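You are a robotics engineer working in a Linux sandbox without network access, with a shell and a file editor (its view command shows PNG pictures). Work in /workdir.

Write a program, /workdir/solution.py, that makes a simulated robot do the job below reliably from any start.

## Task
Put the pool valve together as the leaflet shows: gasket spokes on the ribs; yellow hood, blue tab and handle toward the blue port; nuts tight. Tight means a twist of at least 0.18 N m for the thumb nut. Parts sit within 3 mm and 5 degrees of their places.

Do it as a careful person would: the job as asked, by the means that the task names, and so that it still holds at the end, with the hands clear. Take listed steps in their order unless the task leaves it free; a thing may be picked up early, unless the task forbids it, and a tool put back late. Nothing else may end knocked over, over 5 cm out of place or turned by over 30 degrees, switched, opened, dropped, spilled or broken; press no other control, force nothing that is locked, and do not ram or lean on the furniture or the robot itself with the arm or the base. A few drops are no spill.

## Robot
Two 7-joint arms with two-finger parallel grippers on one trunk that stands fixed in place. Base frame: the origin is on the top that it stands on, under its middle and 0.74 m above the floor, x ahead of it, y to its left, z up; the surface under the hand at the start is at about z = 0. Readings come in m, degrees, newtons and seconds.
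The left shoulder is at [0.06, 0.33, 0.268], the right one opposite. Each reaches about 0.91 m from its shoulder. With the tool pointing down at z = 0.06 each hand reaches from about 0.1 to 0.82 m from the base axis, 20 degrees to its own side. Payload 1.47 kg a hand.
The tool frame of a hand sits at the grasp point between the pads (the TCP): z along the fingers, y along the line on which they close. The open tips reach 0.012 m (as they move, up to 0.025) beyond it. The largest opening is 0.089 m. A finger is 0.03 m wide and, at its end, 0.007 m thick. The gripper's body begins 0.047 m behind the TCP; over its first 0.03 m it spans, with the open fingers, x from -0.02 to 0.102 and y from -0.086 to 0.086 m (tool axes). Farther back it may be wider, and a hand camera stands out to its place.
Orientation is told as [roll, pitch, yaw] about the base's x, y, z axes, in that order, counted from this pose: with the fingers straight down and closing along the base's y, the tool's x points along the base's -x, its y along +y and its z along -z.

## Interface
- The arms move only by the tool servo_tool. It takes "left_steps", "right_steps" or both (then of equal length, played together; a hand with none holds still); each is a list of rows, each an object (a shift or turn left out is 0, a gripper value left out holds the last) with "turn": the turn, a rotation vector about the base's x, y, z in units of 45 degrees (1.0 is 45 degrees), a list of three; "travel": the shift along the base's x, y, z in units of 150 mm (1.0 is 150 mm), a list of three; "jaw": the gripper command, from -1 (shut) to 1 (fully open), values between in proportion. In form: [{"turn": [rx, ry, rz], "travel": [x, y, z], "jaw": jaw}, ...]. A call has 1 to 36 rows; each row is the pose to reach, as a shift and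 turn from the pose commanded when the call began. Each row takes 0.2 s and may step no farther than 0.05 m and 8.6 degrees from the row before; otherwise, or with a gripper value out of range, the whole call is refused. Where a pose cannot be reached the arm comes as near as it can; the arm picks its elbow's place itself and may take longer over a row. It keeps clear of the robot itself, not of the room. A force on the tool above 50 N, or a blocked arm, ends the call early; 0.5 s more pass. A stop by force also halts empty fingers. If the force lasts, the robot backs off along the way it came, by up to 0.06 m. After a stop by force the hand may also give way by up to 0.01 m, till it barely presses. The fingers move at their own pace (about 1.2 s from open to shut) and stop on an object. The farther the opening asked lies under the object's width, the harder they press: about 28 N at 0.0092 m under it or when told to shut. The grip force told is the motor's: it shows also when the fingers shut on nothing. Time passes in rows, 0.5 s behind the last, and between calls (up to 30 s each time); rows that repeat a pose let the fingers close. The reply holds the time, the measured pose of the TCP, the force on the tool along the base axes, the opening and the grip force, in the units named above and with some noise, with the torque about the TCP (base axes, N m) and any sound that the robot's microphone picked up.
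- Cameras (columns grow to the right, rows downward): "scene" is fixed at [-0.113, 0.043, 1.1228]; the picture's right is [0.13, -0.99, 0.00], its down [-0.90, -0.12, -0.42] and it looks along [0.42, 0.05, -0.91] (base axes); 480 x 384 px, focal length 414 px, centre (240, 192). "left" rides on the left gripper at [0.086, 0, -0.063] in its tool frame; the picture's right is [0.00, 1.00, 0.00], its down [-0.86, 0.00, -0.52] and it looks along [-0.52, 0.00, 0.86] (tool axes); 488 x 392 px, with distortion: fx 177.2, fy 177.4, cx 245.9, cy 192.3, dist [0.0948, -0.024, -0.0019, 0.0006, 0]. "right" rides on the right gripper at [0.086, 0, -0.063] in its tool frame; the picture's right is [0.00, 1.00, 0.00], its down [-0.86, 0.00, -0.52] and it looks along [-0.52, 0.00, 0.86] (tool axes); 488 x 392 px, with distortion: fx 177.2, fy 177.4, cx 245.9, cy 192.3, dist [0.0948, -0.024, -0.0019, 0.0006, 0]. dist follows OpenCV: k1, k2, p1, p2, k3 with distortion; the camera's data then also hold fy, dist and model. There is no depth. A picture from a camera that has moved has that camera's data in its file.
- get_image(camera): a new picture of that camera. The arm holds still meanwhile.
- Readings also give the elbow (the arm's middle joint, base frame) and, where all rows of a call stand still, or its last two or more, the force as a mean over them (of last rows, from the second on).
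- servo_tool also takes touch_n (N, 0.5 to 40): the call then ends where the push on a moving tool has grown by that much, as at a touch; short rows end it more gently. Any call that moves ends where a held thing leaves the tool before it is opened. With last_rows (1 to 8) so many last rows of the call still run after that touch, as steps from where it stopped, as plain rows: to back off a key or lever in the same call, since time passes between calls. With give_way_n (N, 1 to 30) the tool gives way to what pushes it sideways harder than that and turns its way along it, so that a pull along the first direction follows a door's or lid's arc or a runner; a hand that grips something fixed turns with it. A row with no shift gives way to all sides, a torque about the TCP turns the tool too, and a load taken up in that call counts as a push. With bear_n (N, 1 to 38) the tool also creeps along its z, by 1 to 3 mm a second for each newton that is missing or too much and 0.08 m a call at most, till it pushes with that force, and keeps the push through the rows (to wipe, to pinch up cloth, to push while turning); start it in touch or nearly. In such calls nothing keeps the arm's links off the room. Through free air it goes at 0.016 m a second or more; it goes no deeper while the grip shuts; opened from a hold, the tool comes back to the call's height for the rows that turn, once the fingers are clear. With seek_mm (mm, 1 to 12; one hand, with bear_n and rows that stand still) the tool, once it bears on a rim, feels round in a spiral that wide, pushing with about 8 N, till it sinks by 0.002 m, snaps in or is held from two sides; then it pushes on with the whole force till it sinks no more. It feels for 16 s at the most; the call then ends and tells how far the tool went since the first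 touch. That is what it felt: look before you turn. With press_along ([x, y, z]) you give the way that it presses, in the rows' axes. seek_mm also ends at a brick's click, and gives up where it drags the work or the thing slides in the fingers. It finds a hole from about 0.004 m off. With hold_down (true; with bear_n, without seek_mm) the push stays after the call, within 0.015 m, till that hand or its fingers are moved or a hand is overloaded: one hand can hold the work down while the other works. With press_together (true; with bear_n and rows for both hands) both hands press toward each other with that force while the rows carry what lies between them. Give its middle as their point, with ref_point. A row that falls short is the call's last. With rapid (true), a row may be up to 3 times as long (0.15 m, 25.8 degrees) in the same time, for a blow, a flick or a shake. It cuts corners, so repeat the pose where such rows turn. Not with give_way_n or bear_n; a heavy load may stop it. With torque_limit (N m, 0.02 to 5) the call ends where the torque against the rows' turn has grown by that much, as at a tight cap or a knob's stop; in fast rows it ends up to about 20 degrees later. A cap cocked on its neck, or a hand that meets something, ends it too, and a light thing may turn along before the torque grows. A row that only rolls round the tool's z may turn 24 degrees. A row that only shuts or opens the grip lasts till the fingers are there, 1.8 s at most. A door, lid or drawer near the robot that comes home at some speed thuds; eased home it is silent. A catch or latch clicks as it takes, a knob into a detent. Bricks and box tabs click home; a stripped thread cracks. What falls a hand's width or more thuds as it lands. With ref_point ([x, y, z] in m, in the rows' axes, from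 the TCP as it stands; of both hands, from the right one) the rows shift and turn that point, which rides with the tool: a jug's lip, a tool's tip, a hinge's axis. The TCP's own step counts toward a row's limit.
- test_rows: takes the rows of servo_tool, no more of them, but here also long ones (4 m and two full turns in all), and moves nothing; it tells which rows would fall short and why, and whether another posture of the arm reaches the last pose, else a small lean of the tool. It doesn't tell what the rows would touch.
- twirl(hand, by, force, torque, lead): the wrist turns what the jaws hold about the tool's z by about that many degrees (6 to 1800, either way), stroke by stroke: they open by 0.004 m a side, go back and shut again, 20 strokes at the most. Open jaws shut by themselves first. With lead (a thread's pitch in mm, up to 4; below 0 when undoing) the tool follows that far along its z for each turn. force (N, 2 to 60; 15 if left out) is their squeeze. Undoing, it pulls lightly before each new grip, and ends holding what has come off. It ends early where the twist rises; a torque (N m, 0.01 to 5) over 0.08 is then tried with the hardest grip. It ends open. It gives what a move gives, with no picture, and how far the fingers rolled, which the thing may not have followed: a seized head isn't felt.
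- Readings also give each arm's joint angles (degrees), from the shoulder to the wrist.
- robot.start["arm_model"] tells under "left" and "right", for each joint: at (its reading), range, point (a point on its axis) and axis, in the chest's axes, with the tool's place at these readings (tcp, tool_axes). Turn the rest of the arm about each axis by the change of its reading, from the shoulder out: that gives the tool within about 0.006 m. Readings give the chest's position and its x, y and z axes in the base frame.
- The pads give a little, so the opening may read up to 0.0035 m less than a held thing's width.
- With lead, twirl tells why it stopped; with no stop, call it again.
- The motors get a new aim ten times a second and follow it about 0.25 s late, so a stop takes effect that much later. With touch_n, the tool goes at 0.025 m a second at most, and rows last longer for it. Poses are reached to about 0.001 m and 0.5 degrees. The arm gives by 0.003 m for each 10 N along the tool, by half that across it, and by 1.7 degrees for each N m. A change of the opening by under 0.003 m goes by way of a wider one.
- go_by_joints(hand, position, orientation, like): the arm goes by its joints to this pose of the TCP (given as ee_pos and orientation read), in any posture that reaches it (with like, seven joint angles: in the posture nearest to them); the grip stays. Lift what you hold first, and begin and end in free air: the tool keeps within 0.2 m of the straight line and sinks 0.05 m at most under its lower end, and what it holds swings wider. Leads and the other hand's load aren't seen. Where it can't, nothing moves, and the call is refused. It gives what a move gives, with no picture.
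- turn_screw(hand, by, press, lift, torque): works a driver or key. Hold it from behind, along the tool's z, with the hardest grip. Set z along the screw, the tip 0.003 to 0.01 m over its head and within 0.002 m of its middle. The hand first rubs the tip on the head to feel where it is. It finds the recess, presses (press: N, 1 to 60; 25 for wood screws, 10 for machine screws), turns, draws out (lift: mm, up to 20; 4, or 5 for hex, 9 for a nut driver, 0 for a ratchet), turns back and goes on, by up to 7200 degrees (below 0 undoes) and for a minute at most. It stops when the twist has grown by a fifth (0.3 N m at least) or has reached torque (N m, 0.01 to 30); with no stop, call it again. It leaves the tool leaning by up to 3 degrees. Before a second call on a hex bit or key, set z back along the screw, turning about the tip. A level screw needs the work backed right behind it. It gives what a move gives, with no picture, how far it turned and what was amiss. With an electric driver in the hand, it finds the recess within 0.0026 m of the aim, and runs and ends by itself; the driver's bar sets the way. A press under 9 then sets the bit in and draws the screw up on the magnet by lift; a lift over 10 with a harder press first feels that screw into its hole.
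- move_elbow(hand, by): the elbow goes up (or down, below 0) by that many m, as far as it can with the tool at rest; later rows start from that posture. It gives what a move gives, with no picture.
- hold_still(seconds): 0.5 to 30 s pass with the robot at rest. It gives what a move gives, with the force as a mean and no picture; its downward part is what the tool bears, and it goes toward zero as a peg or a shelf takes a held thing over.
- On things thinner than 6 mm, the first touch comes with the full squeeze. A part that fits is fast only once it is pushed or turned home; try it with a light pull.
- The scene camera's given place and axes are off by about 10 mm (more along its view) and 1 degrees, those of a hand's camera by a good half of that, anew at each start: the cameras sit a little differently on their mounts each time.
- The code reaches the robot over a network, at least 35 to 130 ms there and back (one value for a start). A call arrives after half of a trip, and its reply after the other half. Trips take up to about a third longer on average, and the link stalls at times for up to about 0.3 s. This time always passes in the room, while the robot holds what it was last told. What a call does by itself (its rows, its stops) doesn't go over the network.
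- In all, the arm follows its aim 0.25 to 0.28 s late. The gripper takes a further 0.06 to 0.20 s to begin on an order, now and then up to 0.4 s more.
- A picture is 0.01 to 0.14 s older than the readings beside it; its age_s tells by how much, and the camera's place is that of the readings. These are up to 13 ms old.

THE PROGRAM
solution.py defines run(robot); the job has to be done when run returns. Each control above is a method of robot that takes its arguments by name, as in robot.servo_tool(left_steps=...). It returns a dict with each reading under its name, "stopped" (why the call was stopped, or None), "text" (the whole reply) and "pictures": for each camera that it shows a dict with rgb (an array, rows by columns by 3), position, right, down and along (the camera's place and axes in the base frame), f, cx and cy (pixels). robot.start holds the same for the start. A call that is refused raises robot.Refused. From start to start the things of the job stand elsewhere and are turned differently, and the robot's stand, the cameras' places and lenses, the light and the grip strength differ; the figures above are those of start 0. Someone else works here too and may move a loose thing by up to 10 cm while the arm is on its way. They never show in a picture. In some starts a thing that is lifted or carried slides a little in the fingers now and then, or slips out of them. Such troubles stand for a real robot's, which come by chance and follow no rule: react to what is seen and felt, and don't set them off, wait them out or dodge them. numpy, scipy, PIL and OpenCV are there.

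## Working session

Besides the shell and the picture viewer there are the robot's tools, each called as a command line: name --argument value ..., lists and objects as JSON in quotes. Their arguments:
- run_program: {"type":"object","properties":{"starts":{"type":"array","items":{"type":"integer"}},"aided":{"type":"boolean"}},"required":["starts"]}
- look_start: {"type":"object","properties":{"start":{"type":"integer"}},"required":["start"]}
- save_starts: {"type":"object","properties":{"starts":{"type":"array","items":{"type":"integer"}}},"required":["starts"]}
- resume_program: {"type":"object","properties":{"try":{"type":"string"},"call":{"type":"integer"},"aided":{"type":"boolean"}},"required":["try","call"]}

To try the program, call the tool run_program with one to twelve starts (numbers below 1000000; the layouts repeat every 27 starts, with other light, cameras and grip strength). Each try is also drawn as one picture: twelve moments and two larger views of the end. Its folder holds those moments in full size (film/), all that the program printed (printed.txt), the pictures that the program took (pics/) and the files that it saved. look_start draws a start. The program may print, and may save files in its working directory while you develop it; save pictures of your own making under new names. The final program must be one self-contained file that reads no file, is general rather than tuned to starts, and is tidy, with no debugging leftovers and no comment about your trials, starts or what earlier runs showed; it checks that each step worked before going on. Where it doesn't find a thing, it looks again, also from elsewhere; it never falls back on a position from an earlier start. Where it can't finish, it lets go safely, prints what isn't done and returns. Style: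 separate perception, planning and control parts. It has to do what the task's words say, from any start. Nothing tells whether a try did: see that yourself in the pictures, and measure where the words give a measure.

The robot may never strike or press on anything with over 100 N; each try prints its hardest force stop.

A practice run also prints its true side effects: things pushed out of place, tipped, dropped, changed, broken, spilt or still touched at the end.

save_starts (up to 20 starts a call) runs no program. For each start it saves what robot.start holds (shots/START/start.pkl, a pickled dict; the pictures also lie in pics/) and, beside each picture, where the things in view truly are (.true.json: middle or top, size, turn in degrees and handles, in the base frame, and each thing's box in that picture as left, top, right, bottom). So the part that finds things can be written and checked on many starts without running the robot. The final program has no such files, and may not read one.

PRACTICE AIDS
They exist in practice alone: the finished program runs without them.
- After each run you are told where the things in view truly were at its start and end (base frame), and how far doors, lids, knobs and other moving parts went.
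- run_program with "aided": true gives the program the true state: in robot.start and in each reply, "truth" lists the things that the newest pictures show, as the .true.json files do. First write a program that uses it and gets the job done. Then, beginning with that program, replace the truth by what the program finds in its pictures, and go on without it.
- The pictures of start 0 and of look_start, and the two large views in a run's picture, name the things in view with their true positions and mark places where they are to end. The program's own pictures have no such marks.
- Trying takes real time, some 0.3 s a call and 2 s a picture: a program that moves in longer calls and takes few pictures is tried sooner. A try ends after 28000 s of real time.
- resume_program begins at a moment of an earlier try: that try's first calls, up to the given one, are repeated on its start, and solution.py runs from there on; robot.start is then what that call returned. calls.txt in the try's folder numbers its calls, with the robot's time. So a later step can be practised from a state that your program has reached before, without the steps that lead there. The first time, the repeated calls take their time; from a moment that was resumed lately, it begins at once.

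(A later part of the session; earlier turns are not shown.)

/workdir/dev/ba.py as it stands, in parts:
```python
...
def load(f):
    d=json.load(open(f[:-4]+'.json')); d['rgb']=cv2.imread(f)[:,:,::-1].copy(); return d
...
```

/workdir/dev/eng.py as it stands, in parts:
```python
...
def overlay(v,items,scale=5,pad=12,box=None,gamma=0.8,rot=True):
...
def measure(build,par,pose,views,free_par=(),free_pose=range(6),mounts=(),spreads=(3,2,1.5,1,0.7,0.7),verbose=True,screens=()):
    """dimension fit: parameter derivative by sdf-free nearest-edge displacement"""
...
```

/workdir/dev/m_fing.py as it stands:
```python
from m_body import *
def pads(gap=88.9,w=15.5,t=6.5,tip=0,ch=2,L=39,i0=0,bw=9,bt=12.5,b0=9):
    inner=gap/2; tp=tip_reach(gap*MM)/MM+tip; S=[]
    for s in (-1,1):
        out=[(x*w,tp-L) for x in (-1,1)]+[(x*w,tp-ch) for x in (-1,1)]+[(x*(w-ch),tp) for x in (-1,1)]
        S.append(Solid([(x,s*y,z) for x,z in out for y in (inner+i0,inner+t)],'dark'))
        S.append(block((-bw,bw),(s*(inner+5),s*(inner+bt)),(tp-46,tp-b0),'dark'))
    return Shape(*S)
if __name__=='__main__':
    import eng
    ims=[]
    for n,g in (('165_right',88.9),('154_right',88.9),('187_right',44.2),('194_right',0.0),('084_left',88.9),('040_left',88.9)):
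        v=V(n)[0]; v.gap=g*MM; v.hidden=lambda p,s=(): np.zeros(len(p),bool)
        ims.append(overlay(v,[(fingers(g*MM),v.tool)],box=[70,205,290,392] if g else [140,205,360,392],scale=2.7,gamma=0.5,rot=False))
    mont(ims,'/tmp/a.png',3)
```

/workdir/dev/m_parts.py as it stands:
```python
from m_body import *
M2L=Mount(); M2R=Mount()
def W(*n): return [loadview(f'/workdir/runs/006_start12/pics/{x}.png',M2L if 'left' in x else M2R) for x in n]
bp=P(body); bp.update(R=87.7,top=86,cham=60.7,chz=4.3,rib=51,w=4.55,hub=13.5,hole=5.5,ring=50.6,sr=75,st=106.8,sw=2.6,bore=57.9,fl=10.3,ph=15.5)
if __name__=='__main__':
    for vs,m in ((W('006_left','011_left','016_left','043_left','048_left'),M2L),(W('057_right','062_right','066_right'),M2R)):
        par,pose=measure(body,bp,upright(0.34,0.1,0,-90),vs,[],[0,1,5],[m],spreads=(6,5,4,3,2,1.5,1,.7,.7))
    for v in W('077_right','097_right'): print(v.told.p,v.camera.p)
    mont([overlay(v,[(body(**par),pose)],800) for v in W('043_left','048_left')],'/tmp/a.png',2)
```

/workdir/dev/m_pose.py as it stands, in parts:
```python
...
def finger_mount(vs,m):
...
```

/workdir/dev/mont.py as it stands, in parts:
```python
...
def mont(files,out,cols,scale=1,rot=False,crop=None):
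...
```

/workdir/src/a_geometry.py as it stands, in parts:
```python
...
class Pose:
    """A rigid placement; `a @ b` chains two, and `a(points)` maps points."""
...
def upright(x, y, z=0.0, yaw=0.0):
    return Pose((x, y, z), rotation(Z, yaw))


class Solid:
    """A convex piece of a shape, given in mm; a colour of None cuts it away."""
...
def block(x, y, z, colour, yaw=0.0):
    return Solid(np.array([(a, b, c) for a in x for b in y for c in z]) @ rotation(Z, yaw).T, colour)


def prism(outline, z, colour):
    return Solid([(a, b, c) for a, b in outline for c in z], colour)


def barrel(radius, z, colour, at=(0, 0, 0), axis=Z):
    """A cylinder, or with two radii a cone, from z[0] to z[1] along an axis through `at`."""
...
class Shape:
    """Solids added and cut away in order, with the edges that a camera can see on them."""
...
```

```bash
cd /workdir/dev; cat > m_all.py <<'EOF'
from m_pose import *
bp.update(top=85,rib=50,st=105.8,pz=42,base=5)
for vs,m in ((W('006_left','011_left','016_left','043_left','048_left'),M2L),(W('057_right','062_right','066_right','097_right','106_right'),M2R)):
    finger_mount(vs,m)
    par,pose=measure(body,bp,upright(0.34,0.1,0,-90),vs,[],[0,1,2,5],[m],spreads=(3,2,1.5,1,.7,.7))
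vs=W('006_left','011_left','016_left','043_left','048_left')
measure(body,bp,pose,vs,['cham','chz','hole','sw','st','hub','w','bore','ring'],[0,1,2,5],[M2L],spreads=(3,2,1.5,1,.7,.7))
pickle.dump([M2L.offset.p,M2L.offset.R,M2R.offset.p,M2R.offset.R],open('m2.pkl','wb'))
EOF
python3 m_all.py | grep -v '^\[(' ; cat > m_rest.py <<'EOF'
from m_pose import *
a=pickle.load(open('m2.pkl','rb')); M2L.offset=Pose(a[0],a[1]); M2R.offset=Pose(a[2],a[3])
def pol(r,a): return r*np.cos(np.radians(a)),r*np.sin(np.radians(a))
def gasket(R=56.5,ri=50.5,h=8,w=4,hub=13,hole=6):
    return Shape(barrel(R,(0,h),'dark'),barrel(ri,(0,h),None),*[block((-54,54),(-w,w),(0,h),'dark',a) for a in (0,60,120)],barrel(hub,(0,h),'dark'),barrel(hole,(0,h),None))
def cover(R=88,t=8,br=23,H=41,ch=8.5,hr=75,hh=3.7,t0=80,t1=104,tw=11,th=11):
    return Shape(barrel(R,(0,t),'dark'),barrel(br,(t,H),'dark'),barrel(ch,(0,H),None),*[barrel(hh,(0,t),None,(*pol(hr,a),0)) for a in (45,135,225,315)],prism([(t0,-tw),(t0,tw),(t1,0)],(2,th),'blue'))
def ringp(R=17,ri=9.5,h=6): return Shape(barrel(R,(0,h),'white'),barrel(ri,(0,h),None))
def nut(R=13,ri=3,h=17,ch=4.2): return Shape(barrel(R,(0,h),'white'),barrel(ri,(0,h),None),barrel((ri,ch),(h-1.5,h),None))
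def rotor(R=55,t=10,cr=15,ch=20,sr=8,sh=70,H=92,tw=7.5,tt=4,hz=81,hr=3.7,c=3,r0=16,r1=54,r2=44,ang=30,hh=22):
    hood=[(*pol(r0,a),z) for a in (-ang,ang) for z in (t,hh)]+[(*pol(r1,a),t) for a in (-ang,0,ang)]+[(*pol(r2,a),hh) for a in (-ang,0,ang)]
    tang=[(s*x,y,z) for s in (-1,1) for x,z in ((tw,sh),(tw,H-c),(tw-c,H)) for y in (-tt,tt)]
    return Shape(barrel(R,(0,t),'grey'),barrel(cr,(t,ch),'grey'),barrel(sr,(ch,sh),'grey'),Solid(tang,'grey'),barrel(hr,(-tt,tt),None,(0,0,hz),Y),Solid(hood,'yellow'))
def handle(x0=-20,x1=112,w=12.5,H=24,sx=8.5,sy=4.5,hz=12,hr=3.7,xk=70,zb=4,zt=24,eb=15,et=27,a0=60,a1=76,b0=67,b1=73,tz=-33,tw=4):
    E=lambda o,w: Solid([(x,y,z) for x,z in o for y in (-w,w)],'red')
    return Shape(E([(x0,0),(x0,H),(9,H),(9,0)],w),E([(9,0),(9,H),(xk,zt),(xk,zb)],w),E([(xk,zt),(xk,zb),(x1,eb),(x1,et)],w),E([(a0,5),(a1,5),(b0,tz),(b1,tz)],tw),block((-sx,sx),(-sy,sy),(0,H),None),barrel(hr,(-w,w),None,(0,0,hz),Y))
def pin(R=8,L=16,r=3.2,l=27,l2=31,r2=1.8):
    return Shape(barrel(R,(-L,0),'steel'),barrel(r,(0,l),'steel'),barrel((r,r2),(l,l2),'steel'))
def holder(a=25,b=30,h=8,x0=4,x1=8,y0=7,y1=15,z=17.5,X0=8.5,X1=12.5,Y0=-20,Y1=-12,Z_=14):
    return Shape(block((-a,a),(-b,b),(0,h),'wood'),*[block((s*x0,s*x1),(y0,y1),(h,z),'wood') for s in (-1,1)],*[block((s*X0,s*X1),(Y0,Y1),(h,Z_),'wood') for s in (-1,1)])
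def go(f,pose,vs,free=None,fp=range(6),pre=(5,4,3,2),post=(2,1.5,1.5,1,1,.7,.7),screens=(),**kw):
    par=P(f); par.update(kw); print('==',f.__name__)
    _,pose=measure(f,par,pose,vs,[],fp,spreads=pre,verbose=False,screens=screens)
    par,pose=measure(f,par,pose,vs,list(par) if free is None else free,fp,spreads=post,screens=screens)
    return par,pose,[overlay(v,[(f(**par),pose)],400) for v in vs]
if __name__=='__main__':
    I=[]
    I+=go(gasket,upright(.487,.216,0.001,88),V('025_left','030_left','035_left','050_left'),fp=[0,1,2,5])[2][:2]
    I+=go(cover,upright(.31-.008*np.cos(1.169),-.089-.008*np.sin(1.169),0.001,67),V('092_right','097_right','102_right','107_right'),fp=[0,1,2,5])[2]
    I+=go(ringp,upright(.484,.116,0.001),V('050_left','055_left'),fp=[0,1,2])[2]
    I+=go(ringp,upright(.537,.434,0.001),V('040_left','045_left'),fp=[0,1,2],R=15.5,ri=11,h=24)[2]
    I+=go(nut,upright(.374,-.298,0.0),W('097_right','101_right'),fp=[0,1,2],pre=(8,6,4,3))[2]
    mont(I,'/tmp/a.png',4)
EOF
python3 m_rest.py | grep -v '^\[('
```

```text
finger init [ 5.  1. -5.] 1.8519509
pose [339.97 100.84  -1.  ] yaw -89.99 tilt 0.00

mount [ 5.83 -0.09 -5.49] [-0.116 -0.55  -0.281]
finger init [ 1.  6. 12.] 1.0537561
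pose [ 338.96   99.81 -387.88] yaw 2.39 tilt 0.00

mount [-114.02 -149.76  372.44] [ -0.369  49.034 -78.193]
pose [ 339.19   99.02 -402.77] yaw 3.29 tilt 0.00
cham=59.77(0.15), chz=8.43(1.34), hole=5.61(0.19), sw=2.21(0.08), st=108.98(0.71), hub=17.64(0.26), w=4.58(0.09), bore=58.04(0.16), ring=53.57(0.15)
mount [-17.68  -8.38   0.08] [-0.453  1.749  0.837]
== gasket
pose [487.35 215.55   1.24] yaw 88.40 tilt 0.00
R=56.38(0.02), ri=49.96(0.02), h=7.60(0.04), w=3.54(0.01), hub=13.11(0.03), hole=6.05(0.03)
== cover
pose [ 3.0706e+02 -9.6230e+01 -1.1000e-01] yaw 67.03 tilt 0.00
R=87.95(0.03), t=8.32(0.16), br=24.06(0.03), H=41.75(0.16), ch=9.52(0.03), hr=75.20(0.03), hh=3.26(0.02), t0=79.90(0.06), t1=103.76(0.19), tw=13.13(0.10), th=10.24(0.20)
== ringp
pose [484.17 115.59   1.39] yaw 0.00 tilt 0.00
R=16.97(0.03), ri=10.16(0.04), h=5.61(0.12)
== ringp
pose [537.39 433.39   1.72] yaw 0.00 tilt 0.00
R=14.95(0.02), ri=11.70(0.03), h=22.10(0.11)
== nutTraceback (most recent call last):
  File "/workdir/dev/m_rest.py", line 32, in <module>
    I+=go(nut,upright(.374,-.298,0.0),W('097_right','101_right'),fp=[0,1,2],pre=(8,6,4,3))[2]
       ~~^^^^^^^^^^^^^^^^^^^^^^^^^^^^^^^^^^^^^^^^^^^^^^^^^^^^^^^^^^^^^^^^^^^^^^^^^^^^^^^^^
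  File "/workdir/dev/m_rest.py", line 23, in go
    _,pose=measure(f,par,pose,vs,[],fp,spreads=pre,verbose=False,screens=screens)
           ~~~~~~~^^^^^^^^^^^^^^^^^^^^^^^^^^^^^^^^^^^^^^^^^^^^^^^^^^^^^^^^^^^^^^^
  File "/workdir/dev/eng.py", line 43, in measure
    A=np.vstack(A);B=np.hstack(B);W=np.hstack(W); H=A.T@(A*W[:,None]); n=len(free_pose)+6*len(mounts)
    return _nx.concatenate(arrs, 0, dtype=dtype, casting=casting)
           ~~~~~~~~~~~~~~~^^^^^^^^^^^^^^^^^^^^^^^^^^^^^^^^^^^^^^^
ValueError: need at least one array to concatenate
```

View /tmp/a.png

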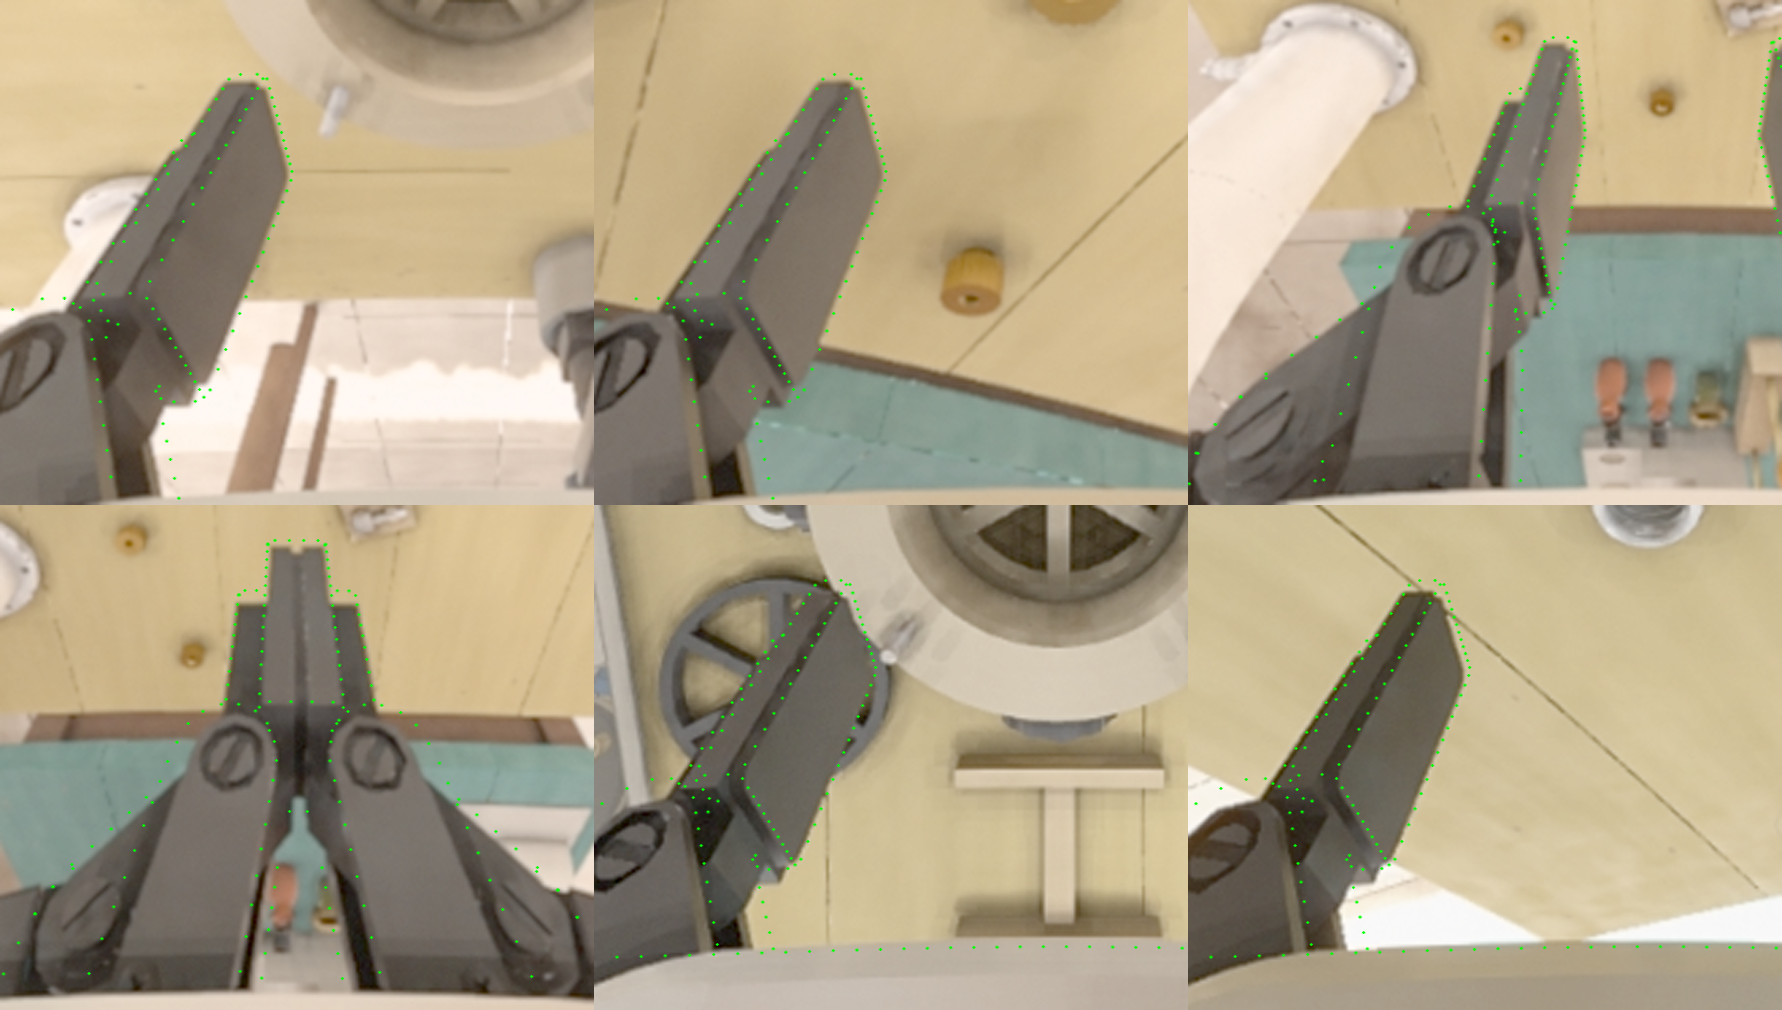

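```bash
cd /workdir && ls -la . src dev && cat src/a_geometry.py
```

```text
.:
total 40
drwxr-xr-x  8 agent agent 4096 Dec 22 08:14 .
drwxr-xr-x 22 root  root  4096 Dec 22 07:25 ..
drwxr-xr-x  2 agent agent 4096 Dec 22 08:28 dev
drwxr-xr-x  2 agent agent 4096 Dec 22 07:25 pics
drwxr-xr-x  7 agent agent 4096 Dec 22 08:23 runs
drwxr-xr-x 42 agent agent 4096 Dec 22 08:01 shots
-rw-r--r--  1 agent agent 5468 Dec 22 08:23 solution.py
drwxr-xr-x  2 agent agent 4096 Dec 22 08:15 src
drwxr-xr-x  3 agent agent 4096 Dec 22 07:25 start0

dev:
total 64
drwxr-xr-x 2 agent agent 4096 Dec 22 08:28 .
drwxr-xr-x 8 agent agent 4096 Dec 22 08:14 ..
-rw-r--r-- 1 agent agent 2580 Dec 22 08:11 ba.py
-rw-r--r-- 1 agent agent 3589 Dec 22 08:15 eng.py
-rw-r--r-- 1 agent agent 1977 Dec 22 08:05 kin.py
-rw-r--r-- 1 agent agent  438 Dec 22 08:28 m2.pkl
-rw-r--r-- 1 agent agent  610 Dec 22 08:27 m_all.py
-rw-r--r-- 1 agent agent 1858 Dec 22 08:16 m_body.py
-rw-r--r-- 1 agent agent  879 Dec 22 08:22 m_fing.py
-rw-r--r-- 1 agent agent  961 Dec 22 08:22 m_fing2.py
-rw-r--r-- 1 agent agent  728 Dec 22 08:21 m_parts.py
-rw-r--r-- 1 agent agent 1954 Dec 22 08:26 m_pose.py
-rw-r--r-- 1 agent agent 3242 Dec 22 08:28 m_rest.py
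-rw-r--r-- 1 agent agent  763 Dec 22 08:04 mont.py
-rw-r--r-- 1 agent agent 1164 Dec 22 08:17 tri.py
-rw-r--r-- 1 agent agent 1608 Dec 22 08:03 xlib.py

src:
total 32
drwxr-xr-x 2 agent agent 4096 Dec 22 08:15 .
drwxr-xr-x 8 agent agent 4096 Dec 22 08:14 ..
-rw-r--r-- 1 agent agent 8589 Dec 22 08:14 a_geometry.py
-rw-r--r-- 1 agent agent 1250 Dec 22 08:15 b_models.py
-rw-r--r-- 1 agent agent 5657 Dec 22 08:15 c_view.py
from functools import lru_cache

import cv2
import numpy as np
from scipy.spatial import ConvexHull
from scipy.spatial.transform import Rotation

# ======================================================================================
# Geometry: poses and solids
# ======================================================================================

MM = 0.001
X, Y, Z = np.eye(3)


def unit(v):
    return v / np.maximum(np.linalg.norm(v, axis=-1, keepdims=True), 1e-12)


def rotation(axis, degrees):
    return Rotation.from_rotvec(unit(np.asarray(axis, float)) * np.radians(degrees)).as_matrix()


def turn_between(a, b):
    """Rotation vector in degrees that takes the orientation a to b."""
    return Rotation.from_matrix(b @ a.T).as_rotvec(degrees=True)


def angle_between(a, b):
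    return np.degrees(np.arctan2(np.linalg.norm(np.cross(a, b)), np.dot(a, b)))


def wrap(degrees, period=360.0):
    return (degrees + period / 2) % period - period / 2


class Pose:
    """A rigid placement; `a @ b` chains two, and `a(points)` maps points."""

    def __init__(self, p=(0, 0, 0), R=np.eye(3)):
        self.p, self.R = np.array(p, float), np.array(R, float)

    def __matmul__(self, other):
        return Pose(self(other.p), self.R @ other.R)

    def __call__(self, points):
        return np.asarray(points) @ self.R.T + self.p

    @property
    def inv(self):
        return Pose(-self.R.T @ self.p, self.R.T)

    @property
    def yaw(self):
        return np.degrees(np.arctan2(self.R[1, 0], self.R[0, 0]))

    @property
    def tilt(self):
        return angle_between(self.R[:, 2], Z)

    def shifted(self, by):
        return Pose(self.p + by, self.R)

    def turned(self, R, about=None):
        about = self.p if about is None else about
        return Pose(about + R @ (self.p - about), R @ self.R)

    def nudged(self, step):
        """Shifted by step[:3] and turned about its own origin by step[3:] (radians)."""
        return Pose(self.p + step[:3], Rotation.from_rotvec(step[3:]).as_matrix() @ self.R)


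def upright(x, y, z=0.0, yaw=0.0):
    return Pose((x, y, z), rotation(Z, yaw))


class Solid:
    """A convex piece of a shape, given in mm; a colour of None cuts it away."""

    def __init__(self, corners, colour, lines=None, barrel=None):
        self.corners, self.colour, self.barrel = np.asarray(corners, float) * MM, colour, barrel
        hull = ConvexHull(self.corners)
        keep = np.unique(hull.equations.round(6), axis=0, return_index=True)[1]
        self.planes = hull.equations[keep]
        self.lines = self.creases(hull) if lines is None else lines

    def creases(self, hull):
        lines = []
        for i, face in enumerate(hull.simplices):
            for j in hull.neighbors[i]:
                if j > i and hull.equations[i, :3] @ hull.equations[j, :3] < 0.97:
                    a, b = self.corners[np.intersect1d(face, hull.simplices[j])]
                    count = max(2, int(np.linalg.norm(b - a) / (2.5 * MM)))
                    along = (np.arange(count)[:, None] + 0.5) / count
                    lines.append((a + along * (b - a), np.tile(unit(b - a), (count, 1))))
        return lines


def block(x, y, z, colour, yaw=0.0):
    return Solid(np.array([(a, b, c) for a in x for b in y for c in z]) @ rotation(Z, yaw).T, colour)


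def prism(outline, z, colour):
    return Solid([(a, b, c) for a, b in outline for c in z], colour)


def barrel(radius, z, colour, at=(0, 0, 0), axis=Z):
    """A cylinder, or with two radii a cone, from z[0] to z[1] along an axis through `at`."""
    radii, at, axis = np.broadcast_to(radius, 2), np.asarray(at, float), np.asarray(axis, float)
    u = unit(np.cross(axis, Z if abs(axis[2]) < 0.9 else Y))

    def ring(count):
        a = np.linspace(0, 2 * np.pi, count, endpoint=False)[:, None]
        return np.cos(a) * u + np.sin(a) * np.cross(axis, u)

    sides = 12 if radii.max() < 6 else 24 if radii.max() < 30 else 48
    grow = 1 / np.cos(np.pi / sides) if colour is None else 1
    corners = [at + h * axis + r * grow * ring(sides) for r, h in zip(radii, z)]
    rim = ring(sides * 2)
    lines = [((at + h * axis + r * rim) * MM, np.cross(axis, rim)) for r, h in zip(radii, z)]
    ends = [(at + h * axis) * MM for h in z]
    return Solid(np.vstack(corners), colour, lines, (ends, radii * MM, axis))


class Shape:
    """Solids added and cut away in order, with the edges that a camera can see on them."""

    def __init__(self, *solids):
        self.solids = solids
        self.planes = np.vstack([s.planes for s in solids]).astype(np.float32)
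        sizes = [len(s.planes) for s in solids]
        self.firsts = np.cumsum([0] + sizes[:-1])
        self.filled = np.array([s.colour is not None for s in solids])
        self.inward = np.repeat(np.where(self.filled, 1, -1), sizes).astype(np.float32)
        self.corners = np.vstack([s.corners for s in solids if s.colour])
        self.middle = (self.corners.min(0) + self.corners.max(0)) / 2
        self.radius = np.linalg.norm(self.corners - self.middle, axis=1).max()
        self._edges = None

    def distance(self, points):
        """A lower bound of the distance to the surface, negative inside."""
        heights = self.planes[:, :3] @ np.asarray(points, np.float32).T + self.planes[:, 3:]
        result = np.full(len(points), np.inf)
        for first, solid in zip(self.firsts, self.solids):
            d = heights[first:first + len(solid.planes)].max(0)
            result = np.minimum(result, d) if solid.colour else np.maximum(result, -d)
        return result

    def cast(self, eye, rays, shrink=0.0):
        """Per ray the multiple of it at which it first meets the shape, and the solid met."""
        height = (self.planes[:, :3] @ eye + self.planes[:, 3] + shrink * self.inward).astype(np.float32)
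        slope = np.asarray(rays, np.float32) @ self.planes[:, :3].T
        slope[slope == 0] = 1e-12
        cross = -height / slope
        enter = np.maximum.reduceat(np.where(slope < 0, cross, -1e9), self.firsts, axis=1)
        leave = np.minimum.reduceat(np.where(slope > 0, cross, 1e9), self.firsts, axis=1)
        probe = np.where(self.filled, enter, leave) + 1e-5
        owner = np.full(probe.shape, -1)
        for k in range(len(self.solids)):
            within = (enter[:, k, None] < probe) & (probe < leave[:, k, None])
            owner[within] = k if self.filled[k] else -1
        probe[(owner < 0) | (probe < 0)] = np.inf
        rows, first = np.arange(len(probe)), probe.argmin(1)
        return probe[rows, first], np.where(np.isfinite(probe[rows, first]), owner[rows, first], -1)

    def is_crease(self, points, tangents):
        side = unit(np.cross(tangents, (0.31, 0.53, 0.79)))
        a = np.linspace(0, 2 * np.pi, 24, endpoint=False)[:, None, None]
        around = points + 0.9 * MM * (np.cos(a) * side + np.sin(a) * np.cross(tangents, side))
        filled = (self.distance(around.reshape(-1, 3)) < 0).reshape(24, -1).mean(0)
        return (filled > 0.04) & (filled < 0.41) | (filled > 0.66) & (filled < 0.88)

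    def outline(self, eye):
        """Points and tangents of the creases and of the barrels' sides as seen from `eye`."""
        if self._edges is None:
            points, tangents = (np.vstack(v) for v in zip(*[l for s in self.solids for l in s.lines]))
            keep = self.is_crease(points, tangents)
            self._edges = points[keep], tangents[keep]
        sides = [line for s in self.solids if s.barrel and s.colour for line in barrel_sides(*s.barrel, eye)]
        if not sides:
            return self._edges
        points, tangents = (np.vstack(v) for v in zip(*sides))
        keep = np.abs(self.distance(points)) < 0.4 * MM
        return np.vstack([self._edges[0], points[keep]]), np.vstack([self._edges[1], tangents[keep]])


def barrel_sides(ends, radii, axis, eye):
    """The two lines along which a barrel's wall turns away from the eye."""
    length = np.linalg.norm(ends[1] - ends[0])
    up = (eye - ends[0]) @ axis
    out = eye - ends[0] - up * axis
    cosine = (radii[0] + (radii[1] - radii[0]) * up / length) / max(np.linalg.norm(out), 1e-9)
    count = int(length / (2 * MM))
    if abs(cosine) >= 1 or count < 2:
        return []
    along, lines = (np.arange(count)[:, None] + 0.5) / count, []
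    for sign in (1, -1):
        radial = cosine * unit(out) + sign * np.sqrt(1 - cosine ** 2) * np.cross(axis, unit(out))
        a, b = ends[0] + radii[0] * radial, ends[1] + radii[1] * radial
        lines.append((a + along * (b - a), np.tile(unit(b - a), (count, 1))))
    return lines
```

```bash
cd /workdir && cat src/b_models.py src/c_view.py
```

```text
# ======================================================================================
# Models: the gripper and the things on the table (mm)
# ======================================================================================


def tip_reach(gap):
    """How far the finger tips stand beyond the TCP at this opening."""
    return np.sqrt(0.055 ** 2 - (gap / 2 - 0.009) ** 2) - 0.0299


def link(a, b, radius, half_width):
    turns = np.radians(np.arange(0, 360, 45))
    return Solid([(x, y + radius * np.cos(t), z + radius * np.sin(t))
                  for x in (-half_width, half_width) for y, z in (a, b) for t in turns], "dark")


@lru_cache(maxsize=None)
def fingers(gap):
    inner, tip, solids = gap / 2 / MM, tip_reach(gap) / MM, []
    for s in (-1, 1):
        joint, elbow = (s * (inner + 11), tip - 46), (s * (inner + 26), tip - 61)
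        solids += [block((-15.5, 15.5), (s * inner, s * (inner + 6.5)), (tip - 39, tip), "dark"),
                   block((-9, 9), (s * (inner + 5), s * (inner + 12.5)), (tip - 46, tip - 9), "dark"),
                   link(joint, (s * 20, -76), 7.5, 15), link(joint, elbow, 7, 7), link(elbow, (s * 35, -91), 7, 7)]
    return Shape(*solids, block((-20, 20), (-50, 50), (-80, -47), "white"))


# ======================================================================================
# Perception: pictures, and fitting shapes to them
# ======================================================================================


class Mount:
    """How a hand camera truly sits, relative to where its pictures say that it is."""

    def __init__(self):
        self.offset = Pose()


class View:
    """One picture of a hand camera, with the pose and opening of that hand."""

    def __init__(self, picture, mount, tool, gap):
        self.image = np.asarray(picture["rgb"], np.float32)
        self.told = Pose(picture["position"], Rotation.from_matrix(
            np.array([picture["right"], picture["down"], picture["along"]]).T).as_matrix())
        self.focal = np.array([picture["f"], picture.get("fy", picture["f"])])
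        self.centre = np.array([picture["cx"], picture["cy"]]) - 0.5
        self.lens = picture.get("dist", [0.0] * 5)
        self.size = np.array(self.image.shape[1::-1])
        self.mount, self.tool, self.gap = mount, tool, gap

    @property
    def camera(self):
        return self.told @ self.mount.offset

    def project(self, points, camera=None):
        """Pixels of base-frame points; those out of the lens's field land far outside."""
        camera = camera or self.camera
        local = (points - camera.p) @ camera.R
        depth = np.maximum(local[..., 2], 1e-4)
        x, y = local[..., 0] / depth, local[..., 1] / depth
        r2 = np.minimum(x * x + y * y, 3.5)
        k1, k2, p1, p2, k3 = self.lens
        radial = 1 + r2 * (k1 + r2 * (k2 + r2 * k3))
        bent = np.stack([x * radial + 2 * p1 * x * y + p2 * (r2 + 2 * x * x),
                         y * radial + 2 * p2 * x * y + p1 * (r2 + 2 * y * y)], -1)
        return np.where((r2 < 3.5)[..., None], bent * self.focal + self.centre, -1e3)

    def contains(self, pixels, border=2):
        return ((pixels > border) & (pixels < self.size - 1 - border)).all(-1)

    def hidden(self, points, screens=()):
        """Which points lie behind the own gripper or one of the (shape, pose) screens."""
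        eye, result = self.camera.p, np.zeros(len(points), bool)
        rays = points - eye
        for shape, pose, shrink in [(fingers(round(self.gap, 3)), self.tool, -0.7 * MM)] + [
                (shape, pose, 0.2 * MM) for shape, pose in screens]:
            centre = pose(shape.middle) - eye
            near = ~result & (np.linalg.norm(np.cross(unit(rays), centre), axis=1) < shape.radius)
            if near.any():
                reach = shape.cast(pose.inv(eye), rays[near] @ pose.R, shrink)[0]
                result[near] = reach < 0.995
        return result


def sample(image, pixels):
    """Bilinear samples of an image at an array of pixels."""
    flat = pixels.reshape(-1, 2).astype(np.float32)
    width = 1024
    padded = np.zeros((-(-max(len(flat), 1) // width) * width, 2), np.float32)
    padded[:len(flat)] = flat
    values = cv2.remap(image, padded.reshape(-1, width, 2), None, cv2.INTER_LINEAR, borderMode=cv2.BORDER_REPLICATE)
    return values.reshape(-1, *image.shape[2:])[:len(flat)].reshape(*pixels.shape[:-1], *image.shape[2:])


class Trace:
    """The edges of a shape that one view should show, and the contrast found across them."""

    STEP = 0.5

    def __init__(self, shape, pose, view, screens, reach):
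        self.view = view
        eye = pose.inv(view.camera.p)
        points, tangents = shape.outline(eye)
        keep = np.flatnonzero(view.contains(view.project(pose(points))))
        if len(keep):
            keep = keep[shape.cast(eye, points[keep] - eye, 0.15 * MM)[0] > 0.99]
            keep = keep[~view.hidden(pose(points[keep]), screens)]
        pixels = view.project(pose(points[keep]))
        along = view.project(pose(points[keep] + MM * tangents[keep])) - pixels
        long_enough = np.linalg.norm(along, axis=1) > 0.1
        self.index = keep[long_enough]
        self.points, self.pixels, along = points[self.index], pixels[long_enough], unit(along[long_enough])
        self.normals = along @ [[0, 1], [-1, 0]]
        steps = np.arange(-reach - 1, reach + 1.01, self.STEP)
        across = self.pixels[:, None] + steps[:, None] * self.normals[:, None]
        profile = sum(sample(view.image, across + s * along[:, None]) for s in (-1, 0, 1)) / 3
        change = np.linalg.norm(profile[:, 2:] - profile[:, :-2], axis=2)
        self.contrast = change / np.sqrt(profile.mean((1, 2))[:, None] + 30)
        self.offsets = steps[1:-1]

    def errors(self, pose, camera=None):
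        """How far the shape's edges at this pose lie from where the trace was laid."""
        return ((self.view.project(pose(self.points), camera) - self.pixels) * self.normals).sum(1)

    def match(self, expected, spread):
        """Per point the offset of the strongest edge near the expected one, and its weight."""
        c = self.contrast
        left, middle, right = c[:, :-2], c[:, 1:-1], c[:, 2:]
        apart = (self.offsets[1:-1] - expected[:, None]) / spread
        merit = np.where((middle >= left) & (middle > right), np.sqrt(middle) * np.exp(-0.5 * apart ** 2), 0)
        rows, best = np.arange(len(c)), merit.argmax(1)
        a, b, d = left[rows, best], middle[rows, best], right[rows, best]
        found = self.offsets[1:-1][best] + self.STEP * np.clip(0.5 * (d - a) / (2 * b - a - d + 1e-9), -1, 1)
        return found, np.where(merit[rows, best] > 0, b ** 2 / (b ** 2 + 0.8 ** 2), 0)


def slopes(function, count=6, step=1e-5):
    base = function(np.zeros(count))
    return base, np.stack([(function(step * e) - base) / step for e in np.eye(count)], 1)
```

```bash
cd /workdir && cat dev/eng.py dev/kin.py dev/xlib.py dev/mont.py
```

```text
import glob,json,sys
sys.path.append('/workdir/dev')
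for _f in sorted(glob.glob('/workdir/src/[a-z]_*.py')): exec(compile(open(_f).read(),_f,'exec'))
from mont import mont
CAM_IN_TOOL=Pose((0.0862,0,-0.063),np.array([[0,1,0],[-0.8552,0,-0.5183],[-0.5183,0,0.8552]]).T)
def loadpic(f):
    d=json.load(open(f[:-4]+'.json')); d['rgb']=cv2.imread(f)[:,:,::-1].copy(); return d
def loadview(f,mount,gap=0.0889):
    v=View(loadpic(f),mount,None,gap); v.tool=v.told@CAM_IN_TOOL.inv; v.name=f.split('/')[-1][:-4]; return v
def overlay(v,items,scale=5,pad=12,box=None,gamma=0.8,rot=True):
    T=[Trace(s,p,v,[],2) for s,p in items]; px=np.vstack([t.pixels for t in T])
    if box is None:
        if not len(px): return np.zeros((50,50,3),np.uint8)
        box=[*np.maximum(px.min(0)-pad,0).astype(int),*np.minimum(px.max(0)+pad,v.size).astype(int)]
    im=(255*(v.image[box[1]:box[3],box[0]:box[2],::-1]/255)**gamma).astype(np.uint8)
    if scale>50: scale=scale/max(im.shape)
    im=cv2.resize(im,None,fx=scale,fy=scale,interpolation=cv2.INTER_CUBIC)
    for p in px:
        q=((p-box[:2]+0.5)*scale-0.5); cv2.circle(im,tuple((q*16).astype(int)),14,(0,255,0),-1,cv2.LINE_AA,4)
    return im[::-1,::-1].copy() if rot else im
def allpoints(shape,eye,counts=None):
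    L=[l for s in shape.solids for l in s.lines]
    return L
def measure(build,par,pose,views,free_par=(),free_pose=range(6),mounts=(),spreads=(3,2,1.5,1,0.7,0.7),verbose=True,screens=()):
    """dimension fit: parameter derivative by sdf-free nearest-edge displacement"""
    from scipy.spatial import cKDTree
    par=dict(par); free_pose=list(free_pose)
    for sp in spreads:
        shape=build(**par); alts=[build(**{**par,k:par[k]+0.05}) for k in free_par]
        A=[];B=[];W=[];per=[]
        for v in views:
            t=Trace(shape,pose,v,screens,3*sp+1)
            if len(t.points)<5: continue
            e,Jp=slopes(lambda s:t.errors(pose.nudged(s))); cols=[Jp[:,free_pose]]
            for m in mounts:
                cols.append(slopes(lambda s:t.errors(pose,v.told@m.offset.nudged(s)))[1] if v.mount is m else np.zeros((len(e),6)))
            eye=pose.inv(v.camera.p)
            for a in alts:
                P,T=a.outline(eye); d,i=cKDTree(P).query(t.points); dd=P[i]-t.points; dd-=T[i]*(dd*T[i]).sum(1)[:,None]; dd[np.linalg.norm(dd,axis=1)>2e-4]=0
                cols.append((((v.project(pose(t.points+dd))-t.pixels)*t.normals).sum(1)/0.05)[:,None])
            f,w=t.match(e,sp); r=f-e; w=w/(1+(r/(0.5*sp))**2)
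            A.append(np.hstack(cols));B.append(r);W.append(w); per.append((v.name,len(r),float(round(w.mean(),2)),float(round(np.sqrt((w*r*r).sum()/w.sum()),2))))
        A=np.vstack(A);B=np.hstack(B);W=np.hstack(W); H=A.T@(A*W[:,None]); n=len(free_pose)+6*len(mounts)
        H+=np.diag(np.r_[np.full(n,1e-1),np.full(len(free_par),0.05)]); x=np.linalg.solve(H,A.T@(W*B)); sd=0.3*np.sqrt(np.diag(np.linalg.inv(H)))
        s=np.zeros(6); s[free_pose]=x[:len(free_pose)]; pose=pose.nudged(s)
        for i,m in enumerate(mounts): m.offset=m.offset.nudged(x[len(free_pose)+6*i:][:6])
        for k,dx in zip(free_par,x[n:]): par[k]+=float(np.clip(dx,-2,2))
    if verbose:
        print(per); print('pose',(pose.p*1e3).round(2),'yaw %.2f tilt %.2f'%(pose.yaw,pose.tilt))
        print(', '.join('%s=%.2f(%.2f)'%(k,par[k],s) for k,s in zip(free_par,sd[n:])))
        for m in mounts: print('mount',(m.offset.p*1e3).round(2),turn_between(np.eye(3),m.offset.R).round(3))
    return par,pose
def mk(x):
    m=Mount(); m.offset=Pose().nudged(np.r_[np.array(x[:3])*1e-3,np.radians(x[3:])]); return m
class Kin:
    def __init__(s,m):
        s.at=np.array(m['at']); s.pt=np.array(m['point'])+[0,0,0.268]; s.ax=np.array(m['axis']); s.ax/=np.linalg.norm(s.ax,axis=1)[:,None]
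        s.tcp=np.array(m['tcp'])+[0,0,0.268]; s.R=np.array(m['tool_axes']).T; s.rng=np.array(m['range'])
    def fk(s,q):
        R=np.eye(3); t=np.zeros(3); P=[];A=[]
        for i in range(7):
            P.append(R@s.pt[i]+t); A.append(R@s.ax[i])
            Ri=Rot.from_rotvec(s.ax[i]*np.radians(q[i]-s.at[i])).as_matrix()
            t=t+R@(s.pt[i]-Ri@s.pt[i]); R=R@Ri
        return R@s.tcp+t,R@s.R,np.array(P),np.array(A)
    def ik(s,p,R,q0,w3=0.3):
        q=np.array(q0,float)
        for it in range(80):
            t,Rc,P,A=s.fk(q)
            e=np.r_[p-t,0.2*Rot.from_matrix(R@Rc.T).as_rotvec()]
            J=np.vstack([np.cross(A,t-P).T,0.2*A.T])
            Jp=J.T@np.linalg.inv(J@J.T+1e-5*np.eye(6))
            g=np.zeros(7); g[2]=-np.radians(q[2])*w3
            dq=np.degrees(Jp@e+(np.eye(7)-Jp@J)@g)
            dq*=min(1,20/np.abs(dq).max())
            q=q+dq; q[6]=(q[6]+180)%360-180; q=np.clip(q,s.rng[:,0]+2,s.rng[:,1]-2)
            if np.abs(dq).max()<0.05: break
        return q,np.linalg.norm(e)
def jgo(a,p,R):
    k=Kin(a.robot.start['arm_model'][a.side]); p=np.array(p,float)
    sg=-1 if a.side=='left' else 1
    h=np.degrees(np.arctan2(p[1]+0.33*sg,p[0]-0.06))
    q,e=k.ik(p,R,[sg*h,0,0,110,0,70,0])
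    o=Rot.from_matrix(R@R0).as_euler('xyz',degrees=True)
    try:
        r=a.robot.go_by_joints(hand=a.side,position=list(p),orientation=list(o),like=list(q))
    except a.robot.Refused as ex:
        print('REF',p,o,q.round(),e,ex); return False
    a.upd(r); a.cp=p; a.cR=R
    print('jgo',p.round(3),o.round(),q.round(),round(e,4),'->',a.q,(a.p-p).round(4),r['clock'],r['stopped'])
    return True
def campose(target,dist,az,el):
    R=rpy(0,el-58.8,az)
    cam=np.array(target)-dist*(R@np.array([-0.518,0,0.855]))
    return cam-R@np.array([0.086,0,-0.063]),R
import numpy as np, time, pickle
from scipy.spatial.transform import Rotation as Rot
R0=np.diag([-1.,1,-1])
def rpy(r,p,y): return Rot.from_euler('xyz',[r,p,y],degrees=True).as_matrix()@R0
class Arm:
    def __init__(s,robot,side):
        s.robot=robot; s.side=side; s.upd(robot.start); s.cp=s.p.copy(); s.cR=s.R.copy(); s.jaw=1.
    def upd(s,r):
        s.r=r; s.p=np.array(r[s.side+'_ee_pos']); s.R=rpy(*r[s.side+'_orientation']); s.q=r[s.side+'_joint angles']; s.F=np.array(r[s.side+'_contact_force']); s.gap=r[s.side+'_finger_gap']
    def go(s,p=None,R=None,jaw=None,step=0.04,astep=8,hold=0,**kw):
        p=s.cp if p is None else np.array(p,float); R=s.cR if R is None else R
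        if jaw is not None: s.jaw=jaw
        while True:
            d=p-s.cp; w=Rot.from_matrix(R@s.cR.T).as_rotvec()
            n=max(1,int(np.ceil(max(np.linalg.norm(d)/step,np.degrees(np.linalg.norm(w))/astep))))
            m=min(n,36-hold)
            rows=[dict(travel=list(d*k/n/0.15),turn=list(np.degrees(w)*k/n/45),jaw=s.jaw) for k in list(range(1,m+1))+[m]*hold]
            r=s.robot.servo_tool(**{s.side+'_steps':rows},**kw); s.upd(r)
            s.cp=s.cp+d*m/n; s.cR=Rot.from_rotvec(w*m/n).as_matrix()@s.cR
            if r['stopped']:
                print('STOP',r['stopped']); s.cp=s.p.copy(); s.cR=s.R.copy(); return r
            if m==n: return r
    def look(s):
        r=s.robot.get_image(camera=s.side); return r['pictures'][s.side]
    def camgo(s,target,dist,R,**kw):
        cam=np.array(target)-dist*(R@np.array([-0.518,0,0.855]))
        return s.go(cam-R@np.array([0.086,0,-0.063]),R,**kw)
import sys,cv2,numpy as np
def mont(files,out,cols,scale=1,rot=False,crop=None):
    ims=[]
    for f in files:
        im=cv2.imread(f) if isinstance(f,str) else f
        if crop: im=im[crop[1]:crop[3],crop[0]:crop[2]]
        if rot: im=im[::-1,::-1]
        im=cv2.resize(im,None,fx=scale,fy=scale,interpolation=cv2.INTER_CUBIC if scale>1 else cv2.INTER_AREA)
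        if isinstance(f,str): cv2.putText(im,f.split('/')[-1][:-4],(3,14),0,0.5,(255,0,255),1)
        ims.append(im)
    h=max(i.shape[0] for i in ims); w=max(i.shape[1] for i in ims)
    ims=[cv2.copyMakeBorder(i,0,h-i.shape[0],0,w-i.shape[1],0) for i in ims]
    while len(ims)%cols: ims.append(ims[0]*0)
    cv2.imwrite(out,np.vstack([np.hstack(ims[k:k+cols]) for k in range(0,len(ims),cols)]))
```

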